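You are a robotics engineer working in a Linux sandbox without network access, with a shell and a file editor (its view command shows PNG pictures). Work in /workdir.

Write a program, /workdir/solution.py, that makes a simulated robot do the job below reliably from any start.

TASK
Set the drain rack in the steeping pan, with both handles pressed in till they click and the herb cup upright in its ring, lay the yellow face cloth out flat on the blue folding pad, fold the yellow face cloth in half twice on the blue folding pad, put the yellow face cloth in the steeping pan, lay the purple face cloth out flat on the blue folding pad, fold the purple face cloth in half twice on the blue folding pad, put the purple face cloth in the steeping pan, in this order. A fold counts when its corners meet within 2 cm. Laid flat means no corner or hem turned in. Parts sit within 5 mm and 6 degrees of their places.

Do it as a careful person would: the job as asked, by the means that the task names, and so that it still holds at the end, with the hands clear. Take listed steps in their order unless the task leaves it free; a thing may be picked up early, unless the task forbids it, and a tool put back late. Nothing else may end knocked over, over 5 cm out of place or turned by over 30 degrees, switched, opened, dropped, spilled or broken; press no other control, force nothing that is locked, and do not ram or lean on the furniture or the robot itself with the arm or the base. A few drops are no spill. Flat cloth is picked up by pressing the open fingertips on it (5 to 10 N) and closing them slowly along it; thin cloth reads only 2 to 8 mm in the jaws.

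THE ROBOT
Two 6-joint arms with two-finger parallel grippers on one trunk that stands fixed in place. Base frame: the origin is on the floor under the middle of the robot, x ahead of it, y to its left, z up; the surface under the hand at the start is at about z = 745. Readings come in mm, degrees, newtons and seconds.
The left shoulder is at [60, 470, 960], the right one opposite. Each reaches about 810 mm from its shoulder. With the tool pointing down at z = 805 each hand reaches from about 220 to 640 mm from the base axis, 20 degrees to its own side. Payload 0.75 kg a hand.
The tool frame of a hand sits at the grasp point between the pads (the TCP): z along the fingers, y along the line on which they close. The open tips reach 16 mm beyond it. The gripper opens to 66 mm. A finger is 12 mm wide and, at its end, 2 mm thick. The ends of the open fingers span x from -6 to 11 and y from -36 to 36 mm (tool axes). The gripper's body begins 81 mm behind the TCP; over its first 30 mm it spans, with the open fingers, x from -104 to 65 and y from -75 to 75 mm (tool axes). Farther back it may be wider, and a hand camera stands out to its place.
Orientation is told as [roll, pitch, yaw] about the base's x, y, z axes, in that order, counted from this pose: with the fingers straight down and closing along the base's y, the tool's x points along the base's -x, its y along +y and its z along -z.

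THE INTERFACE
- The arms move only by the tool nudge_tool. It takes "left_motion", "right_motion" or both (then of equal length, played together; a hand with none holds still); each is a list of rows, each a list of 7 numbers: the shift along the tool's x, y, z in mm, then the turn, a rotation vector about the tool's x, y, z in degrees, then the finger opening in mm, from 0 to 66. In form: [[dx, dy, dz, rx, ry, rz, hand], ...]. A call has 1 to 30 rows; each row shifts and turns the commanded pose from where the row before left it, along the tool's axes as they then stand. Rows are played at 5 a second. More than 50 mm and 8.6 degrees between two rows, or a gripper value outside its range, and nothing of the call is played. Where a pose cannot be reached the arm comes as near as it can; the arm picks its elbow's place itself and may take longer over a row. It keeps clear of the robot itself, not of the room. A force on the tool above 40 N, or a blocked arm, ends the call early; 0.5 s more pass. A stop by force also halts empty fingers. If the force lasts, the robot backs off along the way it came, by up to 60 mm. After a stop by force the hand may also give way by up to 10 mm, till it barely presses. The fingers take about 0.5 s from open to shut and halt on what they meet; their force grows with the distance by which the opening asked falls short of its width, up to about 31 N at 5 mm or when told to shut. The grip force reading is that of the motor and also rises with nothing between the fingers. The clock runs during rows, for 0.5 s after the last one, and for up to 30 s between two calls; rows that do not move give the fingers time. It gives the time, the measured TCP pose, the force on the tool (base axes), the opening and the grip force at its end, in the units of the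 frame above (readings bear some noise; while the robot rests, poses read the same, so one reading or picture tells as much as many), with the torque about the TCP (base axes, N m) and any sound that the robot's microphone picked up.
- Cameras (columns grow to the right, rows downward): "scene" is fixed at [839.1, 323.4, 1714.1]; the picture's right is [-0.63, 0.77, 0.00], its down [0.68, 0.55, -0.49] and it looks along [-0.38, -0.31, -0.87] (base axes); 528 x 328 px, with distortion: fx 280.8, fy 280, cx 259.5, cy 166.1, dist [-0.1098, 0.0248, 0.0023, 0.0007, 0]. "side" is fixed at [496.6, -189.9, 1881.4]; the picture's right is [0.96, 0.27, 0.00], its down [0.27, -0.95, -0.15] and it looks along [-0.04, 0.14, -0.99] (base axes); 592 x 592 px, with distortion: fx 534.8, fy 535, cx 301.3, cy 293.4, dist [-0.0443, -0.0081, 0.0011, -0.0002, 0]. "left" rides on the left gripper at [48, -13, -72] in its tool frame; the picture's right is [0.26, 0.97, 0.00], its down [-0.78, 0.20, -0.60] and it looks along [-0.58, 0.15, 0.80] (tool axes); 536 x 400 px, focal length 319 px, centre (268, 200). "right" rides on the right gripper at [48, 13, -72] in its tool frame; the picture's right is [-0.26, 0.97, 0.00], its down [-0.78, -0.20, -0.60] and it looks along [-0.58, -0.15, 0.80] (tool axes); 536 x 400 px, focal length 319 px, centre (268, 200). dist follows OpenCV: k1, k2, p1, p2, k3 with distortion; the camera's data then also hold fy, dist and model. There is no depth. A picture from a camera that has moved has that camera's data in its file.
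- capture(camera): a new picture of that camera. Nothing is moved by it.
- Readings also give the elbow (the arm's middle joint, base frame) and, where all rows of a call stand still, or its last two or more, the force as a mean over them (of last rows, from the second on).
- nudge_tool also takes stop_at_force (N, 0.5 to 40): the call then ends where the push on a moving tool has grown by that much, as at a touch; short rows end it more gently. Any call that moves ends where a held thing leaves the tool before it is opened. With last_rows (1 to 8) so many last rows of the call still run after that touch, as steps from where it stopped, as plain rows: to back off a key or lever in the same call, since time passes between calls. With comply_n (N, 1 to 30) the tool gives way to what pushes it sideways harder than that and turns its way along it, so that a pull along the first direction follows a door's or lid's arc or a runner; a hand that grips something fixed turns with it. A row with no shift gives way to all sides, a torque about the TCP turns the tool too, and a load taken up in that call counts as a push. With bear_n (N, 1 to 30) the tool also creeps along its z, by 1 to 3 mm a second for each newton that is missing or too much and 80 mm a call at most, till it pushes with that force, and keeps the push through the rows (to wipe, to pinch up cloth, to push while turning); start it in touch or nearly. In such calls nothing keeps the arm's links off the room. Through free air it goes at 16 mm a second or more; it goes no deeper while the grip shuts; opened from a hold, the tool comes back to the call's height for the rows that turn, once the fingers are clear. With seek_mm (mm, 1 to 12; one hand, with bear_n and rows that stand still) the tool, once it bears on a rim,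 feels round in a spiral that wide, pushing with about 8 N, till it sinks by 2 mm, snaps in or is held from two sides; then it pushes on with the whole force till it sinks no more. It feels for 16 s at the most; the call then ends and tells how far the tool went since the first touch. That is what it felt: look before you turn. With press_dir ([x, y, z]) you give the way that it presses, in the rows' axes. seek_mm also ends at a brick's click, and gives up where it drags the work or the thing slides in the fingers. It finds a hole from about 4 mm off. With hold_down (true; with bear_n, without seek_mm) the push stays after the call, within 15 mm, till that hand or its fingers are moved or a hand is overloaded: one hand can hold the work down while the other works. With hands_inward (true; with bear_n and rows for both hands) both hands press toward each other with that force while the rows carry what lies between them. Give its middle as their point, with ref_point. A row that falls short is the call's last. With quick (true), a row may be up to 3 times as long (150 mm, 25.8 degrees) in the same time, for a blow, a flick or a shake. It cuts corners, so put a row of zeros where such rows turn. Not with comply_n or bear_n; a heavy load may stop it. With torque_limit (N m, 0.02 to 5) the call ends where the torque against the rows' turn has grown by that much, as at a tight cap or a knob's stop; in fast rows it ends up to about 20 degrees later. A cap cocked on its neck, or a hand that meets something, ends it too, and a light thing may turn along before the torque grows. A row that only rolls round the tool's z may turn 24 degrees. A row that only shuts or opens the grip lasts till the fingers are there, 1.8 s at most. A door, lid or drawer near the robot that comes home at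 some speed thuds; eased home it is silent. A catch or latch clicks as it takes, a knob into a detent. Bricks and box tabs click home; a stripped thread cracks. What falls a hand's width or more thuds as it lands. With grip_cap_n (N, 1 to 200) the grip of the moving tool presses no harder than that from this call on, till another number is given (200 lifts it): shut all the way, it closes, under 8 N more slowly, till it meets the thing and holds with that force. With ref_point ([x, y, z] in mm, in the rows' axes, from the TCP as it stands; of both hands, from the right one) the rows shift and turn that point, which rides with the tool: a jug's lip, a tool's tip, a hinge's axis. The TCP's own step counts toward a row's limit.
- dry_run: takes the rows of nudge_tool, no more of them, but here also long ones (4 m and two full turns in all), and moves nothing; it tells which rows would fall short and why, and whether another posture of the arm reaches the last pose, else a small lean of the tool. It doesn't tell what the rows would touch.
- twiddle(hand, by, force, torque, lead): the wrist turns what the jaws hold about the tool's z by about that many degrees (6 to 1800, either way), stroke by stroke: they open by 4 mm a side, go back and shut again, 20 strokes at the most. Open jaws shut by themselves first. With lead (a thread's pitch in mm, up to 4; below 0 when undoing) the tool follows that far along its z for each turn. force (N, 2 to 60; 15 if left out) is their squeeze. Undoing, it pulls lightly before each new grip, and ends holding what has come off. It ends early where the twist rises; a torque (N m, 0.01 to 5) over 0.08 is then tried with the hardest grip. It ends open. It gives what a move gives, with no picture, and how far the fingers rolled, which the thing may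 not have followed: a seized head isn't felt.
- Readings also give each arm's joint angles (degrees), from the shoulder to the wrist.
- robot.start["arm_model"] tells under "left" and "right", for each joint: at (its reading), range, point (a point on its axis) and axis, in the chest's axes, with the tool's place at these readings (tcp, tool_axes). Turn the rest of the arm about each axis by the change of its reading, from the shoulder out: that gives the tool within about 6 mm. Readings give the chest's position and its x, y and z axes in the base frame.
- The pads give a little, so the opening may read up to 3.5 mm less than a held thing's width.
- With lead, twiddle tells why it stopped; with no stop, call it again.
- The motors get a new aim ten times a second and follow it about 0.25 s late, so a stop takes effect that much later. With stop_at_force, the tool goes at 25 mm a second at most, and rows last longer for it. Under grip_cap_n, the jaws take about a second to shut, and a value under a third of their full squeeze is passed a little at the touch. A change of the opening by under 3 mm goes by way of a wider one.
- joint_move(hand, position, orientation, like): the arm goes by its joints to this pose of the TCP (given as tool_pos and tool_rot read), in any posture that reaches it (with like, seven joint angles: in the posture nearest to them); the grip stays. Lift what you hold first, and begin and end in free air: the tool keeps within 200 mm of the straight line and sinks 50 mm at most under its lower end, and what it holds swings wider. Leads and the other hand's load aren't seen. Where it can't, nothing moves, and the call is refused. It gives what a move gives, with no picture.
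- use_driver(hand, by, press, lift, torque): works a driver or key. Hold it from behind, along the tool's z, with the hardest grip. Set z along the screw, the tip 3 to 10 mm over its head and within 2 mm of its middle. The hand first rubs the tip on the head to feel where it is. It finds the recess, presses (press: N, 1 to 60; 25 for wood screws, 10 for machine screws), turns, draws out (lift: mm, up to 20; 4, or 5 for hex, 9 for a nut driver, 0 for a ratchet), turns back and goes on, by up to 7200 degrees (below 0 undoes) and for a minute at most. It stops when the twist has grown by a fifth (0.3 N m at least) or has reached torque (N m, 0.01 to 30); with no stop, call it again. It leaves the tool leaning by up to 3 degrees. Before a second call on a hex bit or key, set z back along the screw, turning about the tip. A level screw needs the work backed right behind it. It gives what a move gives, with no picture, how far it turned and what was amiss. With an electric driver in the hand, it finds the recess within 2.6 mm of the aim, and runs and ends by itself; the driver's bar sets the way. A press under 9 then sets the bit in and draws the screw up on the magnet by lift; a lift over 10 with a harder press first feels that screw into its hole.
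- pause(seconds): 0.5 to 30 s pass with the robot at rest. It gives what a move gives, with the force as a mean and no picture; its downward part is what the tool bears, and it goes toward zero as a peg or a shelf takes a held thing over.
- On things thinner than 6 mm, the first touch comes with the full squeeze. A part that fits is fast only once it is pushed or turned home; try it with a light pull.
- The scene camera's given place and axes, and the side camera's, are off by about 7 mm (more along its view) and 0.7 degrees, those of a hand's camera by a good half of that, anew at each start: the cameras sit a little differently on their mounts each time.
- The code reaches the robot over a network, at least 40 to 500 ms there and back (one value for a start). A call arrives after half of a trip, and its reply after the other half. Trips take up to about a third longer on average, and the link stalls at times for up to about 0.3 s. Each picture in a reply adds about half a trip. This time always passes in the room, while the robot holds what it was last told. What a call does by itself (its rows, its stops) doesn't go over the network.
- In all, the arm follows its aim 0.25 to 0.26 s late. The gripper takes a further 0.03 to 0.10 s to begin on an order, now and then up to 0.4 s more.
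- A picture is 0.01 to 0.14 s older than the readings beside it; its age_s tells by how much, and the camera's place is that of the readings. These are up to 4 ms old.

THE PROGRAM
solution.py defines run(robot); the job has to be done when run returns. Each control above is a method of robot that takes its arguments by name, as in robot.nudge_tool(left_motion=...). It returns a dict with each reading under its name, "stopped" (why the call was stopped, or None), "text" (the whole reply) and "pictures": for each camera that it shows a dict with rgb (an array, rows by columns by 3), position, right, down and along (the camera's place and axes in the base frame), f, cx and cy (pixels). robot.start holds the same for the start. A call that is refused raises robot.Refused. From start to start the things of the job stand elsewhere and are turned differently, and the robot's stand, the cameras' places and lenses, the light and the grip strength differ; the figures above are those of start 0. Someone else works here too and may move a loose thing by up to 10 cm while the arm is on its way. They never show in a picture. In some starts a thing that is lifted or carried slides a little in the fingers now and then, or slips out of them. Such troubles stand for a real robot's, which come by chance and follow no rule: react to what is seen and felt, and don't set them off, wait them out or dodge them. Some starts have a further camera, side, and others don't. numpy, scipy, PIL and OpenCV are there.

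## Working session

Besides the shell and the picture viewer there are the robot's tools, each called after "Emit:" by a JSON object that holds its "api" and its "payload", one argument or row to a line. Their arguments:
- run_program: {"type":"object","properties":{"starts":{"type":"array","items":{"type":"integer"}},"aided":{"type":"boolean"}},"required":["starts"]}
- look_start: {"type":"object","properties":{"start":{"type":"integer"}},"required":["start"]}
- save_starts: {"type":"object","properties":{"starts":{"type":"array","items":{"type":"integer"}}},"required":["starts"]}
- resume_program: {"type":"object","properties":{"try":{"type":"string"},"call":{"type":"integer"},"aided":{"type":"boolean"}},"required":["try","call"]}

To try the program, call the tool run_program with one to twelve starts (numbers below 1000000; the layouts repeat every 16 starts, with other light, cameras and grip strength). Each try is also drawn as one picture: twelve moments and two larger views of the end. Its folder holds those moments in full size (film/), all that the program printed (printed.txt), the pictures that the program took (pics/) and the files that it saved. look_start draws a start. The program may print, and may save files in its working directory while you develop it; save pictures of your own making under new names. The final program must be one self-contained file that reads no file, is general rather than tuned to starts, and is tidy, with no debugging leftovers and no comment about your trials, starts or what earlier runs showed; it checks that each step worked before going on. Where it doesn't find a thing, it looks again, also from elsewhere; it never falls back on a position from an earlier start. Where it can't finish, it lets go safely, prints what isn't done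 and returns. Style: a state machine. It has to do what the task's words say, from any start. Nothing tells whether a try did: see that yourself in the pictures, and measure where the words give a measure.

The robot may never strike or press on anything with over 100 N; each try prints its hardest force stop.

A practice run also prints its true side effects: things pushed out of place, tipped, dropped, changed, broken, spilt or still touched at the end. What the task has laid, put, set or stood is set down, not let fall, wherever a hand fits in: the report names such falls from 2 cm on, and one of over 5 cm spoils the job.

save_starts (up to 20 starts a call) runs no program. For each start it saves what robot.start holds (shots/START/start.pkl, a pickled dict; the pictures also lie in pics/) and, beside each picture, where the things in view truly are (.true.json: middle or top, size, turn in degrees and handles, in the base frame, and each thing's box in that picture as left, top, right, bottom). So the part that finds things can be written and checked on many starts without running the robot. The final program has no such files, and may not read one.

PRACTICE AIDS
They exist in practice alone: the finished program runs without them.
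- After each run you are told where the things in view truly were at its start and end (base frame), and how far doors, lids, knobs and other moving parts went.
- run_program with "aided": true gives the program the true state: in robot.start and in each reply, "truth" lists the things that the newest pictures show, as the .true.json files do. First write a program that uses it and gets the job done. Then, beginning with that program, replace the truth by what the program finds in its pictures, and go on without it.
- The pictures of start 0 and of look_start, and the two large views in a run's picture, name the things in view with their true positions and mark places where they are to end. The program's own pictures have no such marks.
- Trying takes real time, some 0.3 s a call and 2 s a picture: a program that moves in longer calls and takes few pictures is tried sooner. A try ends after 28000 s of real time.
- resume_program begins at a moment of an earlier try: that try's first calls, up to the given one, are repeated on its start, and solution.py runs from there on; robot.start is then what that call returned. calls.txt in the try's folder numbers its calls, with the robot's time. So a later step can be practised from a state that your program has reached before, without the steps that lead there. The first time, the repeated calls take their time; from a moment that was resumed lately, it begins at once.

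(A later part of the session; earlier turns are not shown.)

```bash
cd /workdir && cat ex.sh && cat exp/hook.py && echo ------- && cat exp/ch.py && echo ------- && cat exp/c9.py && wc -l src/*.py
```

```text
#!/bin/bash
cat src/[1-8]*.py exp/hook.py "$@" > solution.py; python3 -m py_compile solution.py; date

import pickle, time, json, os, sys
_LOG=open('dev.log','w',buffering=1)
def say(*a):
    print(*[np.round(x,1).tolist() if isinstance(x,(np.ndarray,float,np.floating)) else x for x in a],file=_LOG)
class Spy:
    def __init__(self,robot):
        self._r=robot; self.start=robot.start; self.Refused=robot.Refused; self.n=0; self.last=robot.start; self.t0=time.time()
    def __getattr__(self,name):
        def f(**kw):
            r=getattr(self._r,name)(**kw); self.n+=1
            if 'clock' in r: self.last=r
            self.truth=r.get('truth',getattr(self,'truth',None))
            extra=[l for l in r['text'].split('\n') if l!=r.get('stopped') and not l.startswith(('left_','right_','chest','clock','right joints','left joints','taken','stops so far'))]
            if extra or r.get('stopped'): say('   #',self.n,name,r.get('clock'),r.get('stopped'),extra)
            return r
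        return f
_look=Body.look; _np=[0]
def _look2(self,source,tag=''):
    p=_look(self,source); _np[0]+=1; p.n=self.robot.n
    os.makedirs('P',exist_ok=True)
    d=dict(rgb=cv2.imencode('.png',p.rgb)[1],p=p.pose.p,R=p.pose.R,K=p.K,dist=p.dist,cam=source if isinstance(source,str) else source.side,tag=tag or getattr(self,'tag',''),truth=self.robot.truth,balls=p.balls,
           hands={h.side:dict(p=h.pose.p,R=h.pose.R,rp=h.reading.p,rR=h.reading.R,opening=h.opening,errors=h.errors,mp=h.mount.p,mR=h.mount.R) for h in self.hands},clock=self.robot.last['clock'],real=time.time()-self.robot.t0)
    pickle.dump(d,open('P/%04d.pkl'%self.robot.n,'wb'))
    return p
Body.look=_look2
def things(b,name): return [t for t in (b.robot.truth or b.robot.start['truth']) if t['name']==name]
def show(b,h,tag=''):
    say(f'[{b.robot.n}] t={b.robot.last["clock"]} real={time.time()-b.robot.t0:.0f}',tag,h.side,'pos',h.pose.p,'err',h.pose.p-h.goal.p,'F',h.force,'open',h.opening,'ff',b.robot.last[h.side+'_finger_force'])
def full_calib(b):
    for h in b.hands: b.reset(h,parked(h))
    rack=Pose(rough_pad(b.look('scene')),np.eye(3)); S=[]
    for h in (b.right,b.left):
        s,rack=gather_sights(b,h,rack); S+=s; b.go(h,parked(h),speed=200,spin=36)
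    t=time.time(); ok=calibrate(b.hands,S); rack=S[-1][1].pose@S[-1][2]; say('calib',ok,len(S),time.time()-t,rack.p,rotvec(rack.R))
    rel=np.array([[ring_relief(p,p.pose@r),ring_relief(p,p.pose@r@HALF_TURN)] for _,p,r in S]); say((rel*100).round().T)
    for h in b.hands: say(h.errors)
    b.sights=S
    return rack if np.nanmedian(rel[:,0])>np.nanmedian(rel[:,1]) else rack@HALF_TURN
def cloth(b,k):
    return sorted(things(b,'face cloth'),key=lambda t:t['centre'][0])[k]
def tip_pose(point,R): return Pose(point-R@TIP_MIDDLE,R)
def brief(b,names=('drain rack','lifting handle','herb cup','steeping pan')):
    say('   T',' | '.join(f"{t['name'][:6]} {[int(x) for x in t['centre']]} y{t['yaw']:.0f} t{t['tilt']}" for t in (b.robot.truth or []) if t['name'] in names))
def traced(cls,*names):
    for n in names:
        def mk(f,n):
            def g(self,*a,**k):
                b=getattr(self,'body',self); old=getattr(b,'tag',''); b.tag=n; say(f'> {n} [{b.robot.n}] t={b.robot.last["clock"]} real={time.time()-b.robot.t0:.0f}')
                try: return f(self,*a,**k)
                except Setback as e: say('SETBACK',n,e); raise
                finally: b.tag=old
            return g
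        setattr(cls,n,mk(getattr(cls,n),n))
def logged(name,fmt=lambda r:r):
    f=globals()[name]
    def g(*a,**k):
        r=f(*a,**k); x=fmt(r); say('   ',name,*(x if isinstance(x,tuple) else (x,))); return r
    globals()[name]=g
def assemble(b,rack):
    A=Assembly(b,rack)
    for _,p,r in b.sights: A.see_rack(p)
    fresh=False; bad=0
    for k in range(10):
        try:
            if not fresh: A.survey(); fresh=True; say(*A.knobs,A.cup,A.pan.p)
            if not any(A.seated): A.fit_handle()
            elif not A.in_pan: A.set_rack(); say('rack',A.rack.p,rotvec(A.rack.R),'pan',A.pan.p,rotvec(A.pan.R))
            elif not all(A.seated): A.fit_handle()
            else: A.fit_cup(); break
        except Setback as e:
            fresh=False; A.let_go(); bad+=1
            if bad>2: break
    return A
def start_no(): return int(os.getcwd().split('start')[-1])
def tcloth(b,k,cam=None):
    """truth of yellow (0) / purple (1)"""
    if cam: b.look(cam,'truth')
    T=things(b,'face cloth')
    if not hasattr(b,'home'): b.home=[np.array(t['centre']) for t in b.robot.start['truth'] if t['name']=='face cloth']
    if len(T)==2:
        b.home=[np.array(t['centre']) for t in T]; return T[k]
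    T=[t for t in T if norm(np.array(t['centre'])-b.home[1-k])>3]
    return T[0] if T else None
def tsay(b,k,cam=None,tag=''):
    t=tcloth(b,k,cam)
    if t is None: say('  C none'); return None
    c=np.array(t['own_corners'])
    say('  C',tag,c.astype(int).tolist(),'sides',np.linalg.norm(c-np.roll(c,-1,0),axis=1).astype(int).tolist(),'open',str(t['lies_open']),'top',t['top_z'])
    return c

def resumed(robot,run):
    """Body for a resumed try: calibration from the earlier run's last picture"""
    import glob
    n=start_no(); s=pickle.load(open(f'/workdir/shots/{n}/start.pkl','rb'))
    now=robot.start; spy=Spy(robot); spy.start=dict(s,truth=pickle.load(open(sorted(glob.glob(f'/workdir/runs/{run}_start{n}/P/*.pkl'))[0],'rb'))['truth'])
    b=Body(spy); spy.last=now
    e=pickle.load(open(sorted(glob.glob(f'/workdir/runs/{run}_start{n}/P/*.pkl'))[-1],'rb'))
    r=robot.pause(seconds=0.5); spy.last=r
    for h in b.hands:
        h.errors=e['hands'][h.side]['errors']; h.take(r); h.command=h.reading; h.asked=OPEN if h.opening>20 else 0; h.goal=h.pose
    return b

def gap(b):
    A,B=b.left.balls(),b.right.balls()
    return float((np.linalg.norm(A[:,None,:3]-B[None,:,:3],axis=2)-A[:,None,3]-B[None,:,3]).min())
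def quiet_assembly(robot):
    traced(Assembly,'survey','fit_handle','set_rack','fit_cup')
    f=Part.in_hand
    def g(self,P,held):
        r=f(self,P,held)
        if r is not held: d=held.inverse()@r; say('   slid',d.p,rotvec(d.R))
        return r
    Part.in_hand=g
    b=Body(Spy(robot)); rack=full_calib(b); A=assemble(b,rack); A.view(A.pan.p); brief(b)
    for h in b.hands: b.reset(h,parked(h))
    say('ASSEMBLED',b.robot.n)
    return b,A
-------
import traceback
K={'yellow':0,'purple':1}
REC=[{}]
def rec(**k):
    REC[-1].update(k); pickle.dump(REC,open('rec.pkl','wb'))
def truth(W,tag,cam=None):
    b=W.body
    if cam: b.look(cam,tag)
    c=tsay(b,K[W.colour],None,tag); rec(**{tag:c,tag+'_n':b.robot.n}); return c
traced(Laundry,'hang','spread','fold_once','fold_twice','stow','recover','pull_free','stroke')
traced(Assembly,'survey','fit_handle','set_rack','fit_cup')
_ih=Part.in_hand
def _ih2(self,P,held):
    r=_ih(self,P,held)
    if r is not held: d=held.inverse()@r; say('   slid',d.p,rotvec(d.R))
    return r
Part.in_hand=_ih2
_lr=locate_rack
def locate_rack(picture,height,expected=None,trust=5.0):
    r=_lr(picture,height,expected,trust)
    if r is not None and expected is not None and racks_apart(r,expected).max()>6: say('   rack off',picture.n,racks_apart(r,expected),trust)
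    return r
_pinch=Laundry.pinch
def pinch2(self,*plans):
    b=self.body; self.pressed={}
    try: _pinch(self,*plans)
    finally:
        for p in plans:
            h=p.hand
            if h in self.pressed:
                say('  P',h.side[0],*(('corner',p.corner.point[:2].astype(int),int(p.corner.angle),'neat',int(10*p.corner.neatness),'hem',int(p.over_hem),'rel',int(wrap(p.azimuth+90-bearing(p.corner.outward),180)),'tab',int(p.tab)) if isinstance(p,CornerPinch) else ('scoop','skew',getattr(p,'skew',0),'roll',getattr(p,'roll',0))),'spot',p.spot[:2],'az',int(p.azimuth),'span',int(p.span),'lean',p.lean,'off',self.pressed[h][0],'F',self.pressed[h][1].round(),'shut',self.shut_at[h]-p.spot,'jaw',h.opening)
                if b.tag in('fold_once','fold_twice','stow'): rec(**{b.tag+'_P'+h.side[0]:dict(skew=getattr(p,'skew',0),roll=getattr(p,'roll',0),shut=self.shut_at[h],spot=p.spot,jaw=h.opening,F=self.pressed[h][1],off=self.pressed[h][0])})
        if b.tag=='stow': truth(self,b.tag+'_pinched',plans[0].hand)
Laundry.pinch=pinch2
_lg=Laundry.let_go
def lg2(self,hands,*a):
    b=self.body
    if b.tag in('fold_once','fold_twice','stow','spread'):
        for h in hands:
            tilt=int(np.degrees(np.arccos(-h.pose.R[2,2])))
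            say('  E',h.side[0],h.tips,'err',h.pose.p-h.goal.p,'F',h.force.round(),'way',int(norm(hands[h][0])),'tilt',tilt,h.opening)
            if b.tag!='spread': rec(**{b.tag+'_E'+h.side[0]:dict(tips=h.tips,err=h.pose.p-h.goal.p,tilt=tilt,jaw=h.opening)})
        if b.tag=='stow': truth(self,b.tag+'_held',h)
    _lg(self,hands,*a)
Laundry.let_go=lg2
_find=Swatch.find
def find2(self,P,g,ax):
    r=_find(self,P,g,ax); say('  SW',round(self.score,2),r); REC[-1].setdefault('sw',[]).append((self.score,r,g))
    if CUR[0].body.tag=='fold_twice': truth(CUR[0],'mid')
    return r
Swatch.find=find2
CUR=[None]
_insp=Laundry.inspect
def insp2(W,*a):
    CUR[0]=W; b=W.body; p=_insp(W,*a); q=p.quad()
    say(f'I [{b.robot.n}]',b.tag or '-','area',int(100*p.area/SIDE**2),'flat',p.lies_flat(),'unseen',len(p.unseen),q and [c.point[:2].astype(int).tolist() for c in q],q and [int(10*c.neatness) for c in q]); tsay(b,K[W.colour])
    t=tcloth(b,K[W.colour]); W.true=t and np.array(t['own_corners'])
    REC[-1].setdefault('looks',[]).append(dict(state=b.state,n=[x.n for x in W.pictures.values()],true=W.true,quad=q and np.array([c.point for c in q]),area=p.area/SIDE**2,t=t)); rec()
    return p
Laundry.inspect=insp2
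_step=Job.step
def step2(J,state):
    b=J.body; b.state=b.tag=state.name
    if state is State.FOLD_ONCE:
        W=J.laundry; last=REC[-1]['looks'][-1]; c=W.true
        if c is not None:
            far=np.argsort(-c[:,0])[:2]; near=np.argsort(c[:,0])[:2]
            W.ix=[near[np.argmin(c[near,1])],far[np.argmin(c[far,1])],far[np.argmax(c[far,1])],near[np.argmax(c[near,1])]]
            W.off=np.append(np.median((c[W.ix]-last['quad'])[:,:2],0),0)
        REC.append(dict(colour=W.colour,start=start_no(),pad=W.pad.p,ix=getattr(W,'ix',None),off=getattr(W,'off',None),looks=[last],moves=J.visits[State.LAY_OUT],shelf=W.shelf.p,v=variant(W))); say('== cloth',W.colour,REC[-1]['v'])
    if state is State.FIND_PAD: brief(b); say('ASSEMBLED',b.robot.n)
    if state in(State.STOW,State.CHECK_CLOTH): rec(**{'other_'+state.name:np.array((tcloth(b,1-K[J.laundry.colour],b.fixed[-1]) or {}).get('own_corners',0))})
    if time.time()-b.robot.t0>LIMIT: say('TIME UP'); return State.DONE
    try: r=_step(J,state)
    except Exception: say(traceback.format_exc()[-600:]); r=J.recover(state)
    if r is not state: say('STATE',r.name,b.robot.n)
    return r
Job.step=step2
LIMIT=2400
def variant(W): return {}
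def print(*a): say('PRINT',*a)
def run(robot):
    J=Job(Spy(robot)); J.run(); J.body.look(J.body.fixed[-1],'end'); brief(J.body); say('END',J.body.robot.last['clock'])
-------
DICE=np.random.default_rng(start_no() if 'start' in os.getcwd() else 0)
pick=lambda c:c[DICE.integers(len(c))]
def variant(W):
    v=dict(st_share=pick((.15,.25)),st_gap=pick((6,12)),st_roll=pick((24,29))); v['st_carry']=v['st_lay']=pick((0,12,24)); W.__dict__.update(v); return v
def true_corners(W): return W.true[W.ix]-W.off
_stroke=Laundry.stroke
def stroke2(W,S,layers):
    v=dict(k_press=pick((2.5,4,6)),k_inset=pick((20,34)),k_open=pick((0,18))); W.__dict__.update(v); W.stroked={}
    try: _stroke(W,S,layers)
    finally:
        for h,L in W.stroked.items(): say('  K',h.side[0],v,'want',S[h][2][:2],'z',L[0][0][2]-PAD_Z,*[x for p,F in L for x in((p-L[0][0]).round(),F.round())])
        REC[-1]['looks'][-1]['stroke']=dict(v=v,**{h.side[0]:dict(want=S[h][2],path=L) for h,L in W.stroked.items()}); rec()
Laundry.stroke=stroke2
def even_hem(J):
    W=J.laundry; W.inspect(350); g=W.first_gaps(); c=true_corners(W); W.corners=list(c); REC[-1]['looks'][-1]['gaps']=g
    W.gaps=gaps=np.array([W.axes@(c[1]-c[0]),W.axes@(c[2]-c[3])]); say('  GAPS',g,'true',gaps)
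    if np.abs(gaps).max()>50: return J.start_over('fold 1 failed')
    e=gaps-HEM_SHIFT
    if J.strokes and (np.abs(e).max()<4.5 or J.strokes>=4): return State.FOLD_TWICE
    if not J.strokes and np.abs(e).max()<9: e=e+DICE.uniform(-12,12,2)
    J.strokes+=1; W.even_hem(e); return State.EVEN_HEM
def even_corners(J):
    W=J.laundry; W.inspect(350); REC[-1]['looks'][-1]['gap2']=W.second_gap(); c=true_corners(W)
    s=np.linalg.norm(c[:,None,:2]-c[None,:,:2],axis=2).max(); e=level(c[2]+c[3]-c[0]-c[1],0)/2; say('  SPREAD',s,'e',e,(c-c[1])[:,:2].round())
    if s>60: return J.start_over('fold 2 failed')
    if J.strokes and (np.abs(e).max()<3.5 or J.strokes>=4): return State.STOW
    if not J.strokes and np.abs(e).max()<7: e=e+level(DICE.uniform(-10,10,2),0)
    J.strokes+=1; W.stroke({J.body.right:(c[3],W.axes,-e)},4); return State.EVEN_CORNERS
Job.even_hem,Job.even_corners=even_hem,even_corners
LIMIT=2000
   120 src/10_base.py
    54 src/20_kin.py
   224 src/25_body.py
   157 src/30_rack_vision.py
    75 src/35_colour.py
   106 src/40_calib.py
   171 src/45_parts.py
    46 src/50_grasp.py
   319 src/60_assembly.py
   126 src/70_cloth_vision.py
    42 src/72_weave.py
   521 src/75_cloth.py
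   204 src/80_job.py
  2165 total
```

```bash
cd /workdir && cat src/80_job.py
```

```text
# ---------------------------------------------------------------- the job

class State(enum.Enum):
    """The name of the method that does a step, and how often it may be taken for the rack or for one cloth."""

    CALIBRATE = "calibrate", 4
    SURVEY = "survey", 12
    FIT_HANDLE = "fit_handle", 9
    SET_RACK = "set_rack", 6
    FIT_CUP = "fit_cup", 8
    FIND_PAD = "find_pad", 5
    LAY_OUT = "lay_out", 90
    FOLD_ONCE = "fold_once", 12
    EVEN_HEM = "even_hem", 50
    FOLD_TWICE = "fold_twice", 14
    EVEN_CORNERS = "even_corners", 40
    STOW = "stow", 8
    CHECK_CLOTH = "check_cloth", 12
    DONE = "done", 0


ASSEMBLING = (State.SURVEY, State.FIT_HANDLE, State.SET_RACK, State.FIT_CUP)
AFTER_SETBACK = {State.FOLD_ONCE: State.LAY_OUT, State.FOLD_TWICE: State.EVEN_HEM, State.STOW: State.EVEN_CORNERS}
ELSEWHERE = (vec(0, 0), vec(30, 45), vec(-25, -45), vec(50, -20))


class Job:
    """The state machine: each step checks the one before it, and names the next."""

    def __init__(self, robot):
        self.body, self.refused = Body(robot), robot.Refused
        self.assembly, self.laundry, self.pad = None, None, None
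        self.colours, self.visits, self.strokes = ["yellow", "purple"], collections.Counter(), 0

    def run(self):
        state = State.CALIBRATE
        while self.visits[state] < state.value[1]:
            self.visits[state] += 1
            try:
                state = self.step(state)
            except self.refused as refusal:
                print(f"{state.name}: {refusal}")
        self.park()
        for item in self.undone():
            print("Not done:", item)

    def step(self, state):
        try:
            return getattr(self, state.value[0])()
        except Setback as setback:
            print(f"{state.name}: {setback}")
            return self.recover(state)

    def recover(self, state):
        if state in ASSEMBLING:
            self.assembly.let_go()
            return State.SURVEY
        if self.laundry is not None:
            self.laundry.recover()
        return AFTER_SETBACK.get(state, state)

    def park(self):
        self.body.travel({hand: [hand.pose.shifted(UP * max(900 - hand.pose.p[2], 0)), parked(hand)] for hand in self.body.hands},
                         speed=200, spin=36, opening=OPEN)

    def undone(self):
        assembly = self.assembly
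        parts = (("pressing in both handles", assembly and all(assembly.seated)), ("setting the rack in the pan", assembly and assembly.in_pan),
                 ("standing the herb cup in its ring", assembly and assembly.cup_in))
        return [name for name, done in parts if not done] + [f"folding the {colour} cloth and putting it in the pan" for colour in self.colours]

    def elsewhere(self, state):
        return level(ELSEWHERE[(self.visits[state] - 1) % len(ELSEWHERE)], 0)

    def pad_place(self):
        """The pad's middle as a fixed camera shows it, or else as the hands' cameras do."""
        for source in (*self.body.fixed, *self.body.hands):
            place = rough_pad(self.body.look(source))
            if place is not None:
                return place
        raise Setback("the folding pad was not seen")

    # ---- the rack

    def calibrate(self):
        """Learn where the hands truly are, from views of the rack's holes."""
        body, sights = self.body, []
        for hand in body.hands:
            body.reset(hand, parked(hand))
        rack = Pose(self.pad_place() + 2 * self.elsewhere(State.CALIBRATE), np.eye(3))
        for hand in (body.right, body.left):
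            seen, rack = gather_sights(body, hand, rack)
            body.go(hand, parked(hand), speed=200, spin=36)
            if len(seen) < 4:
                raise Setback("the rack was not seen from enough sides")
            sights += seen
        if not calibrate(body.hands, sights):
            raise Setback("the views of the rack do not agree")
        self.assembly = Assembly(body, sights[-1][1].pose @ sights[-1][2])
        for _, picture, _ in sights:
            self.assembly.see_rack(picture)
        return State.SURVEY

    def next_part(self):
        assembly = self.assembly
        if any(assembly.seated) and not assembly.in_pan:
            return State.SET_RACK
        if not all(assembly.seated):
            return State.FIT_HANDLE
        return State.FIND_PAD if assembly.cup_in else State.FIT_CUP

    def survey(self):
        self.assembly.survey(self.elsewhere(State.SURVEY)[:2])
        return self.next_part()

    def fit_handle(self):
        self.assembly.fit_handle()
        return self.next_part()

    def set_rack(self):
        self.assembly.set_rack()
        return self.next_part()

    def fit_cup(self):
        self.assembly.fit_cup()
        return self.next_part()

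    # ---- the cloths

    def find_pad(self):
        body = self.body
        for hand in body.hands:
            body.reset(hand, parked(hand))
        place = self.pad_place() + self.elsewhere(State.FIND_PAD)
        body.travel({hand: [hand.viewpoint(place, 520, 12)] for hand in body.hands}, speed=220, spin=38, opening=OPEN)
        self.pad = find_pad([body.look(hand) for hand in body.hands])
        if self.pad is None:
            raise Setback("the pad's outline did not show whole")
        return self.next_cloth()

    def next_cloth(self):
        if not self.colours:
            return State.DONE
        rack, below = self.assembly.rack, 0 if self.laundry is None else 4 * LAYER
        shelf = Pose(level(rack.p, PAD_Z + PLATE_Z + below), rack.R)
        self.laundry = Laundry(self.body, self.pad, self.colours[0], shelf, self.assembly.posts())
        self.visits.clear()
        return State.LAY_OUT

    def start_over(self, why):
        print(f"The {self.laundry.colour} cloth is opened again: {why}")
        self.laundry.start_over()
        return State.LAY_OUT

    def lay_out(self):
        self.laundry.inspect()
        if self.laundry.laid_out():
            return State.FOLD_ONCE
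        self.laundry.work_open()
        return State.LAY_OUT

    def fold_once(self):
        self.laundry.fold_once()
        self.strokes = 0
        return State.EVEN_HEM

    def even_hem(self):
        self.laundry.inspect(350)
        gaps = self.laundry.first_gaps()
        if gaps is None or np.abs(gaps).max() > 45:
            return self.start_over("the first fold failed")
        if np.abs(gaps - HEM_SHIFT).max() < 8:
            return State.FOLD_TWICE
        if self.strokes == 4:
            return self.start_over("the corners of the first fold do not meet")
        self.strokes += 1
        self.laundry.even_hem(gaps - HEM_SHIFT)
        return State.EVEN_HEM

    def fold_twice(self):
        self.laundry.fold_twice()
        self.strokes = 0
        return State.EVEN_CORNERS

    def even_corners(self):
        self.laundry.inspect(350)
        if self.laundry.second_gap() > 20:
            return self.start_over("the corners of the second fold do not meet")
        return State.STOW

    def stow(self):
        self.laundry.stow()
        return State.CHECK_CLOTH

    def check_cloth(self):
        self.laundry.inspect()
        self.colours.pop(0)
        return self.next_cloth()


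def run(robot):
    Job(robot).run()
```

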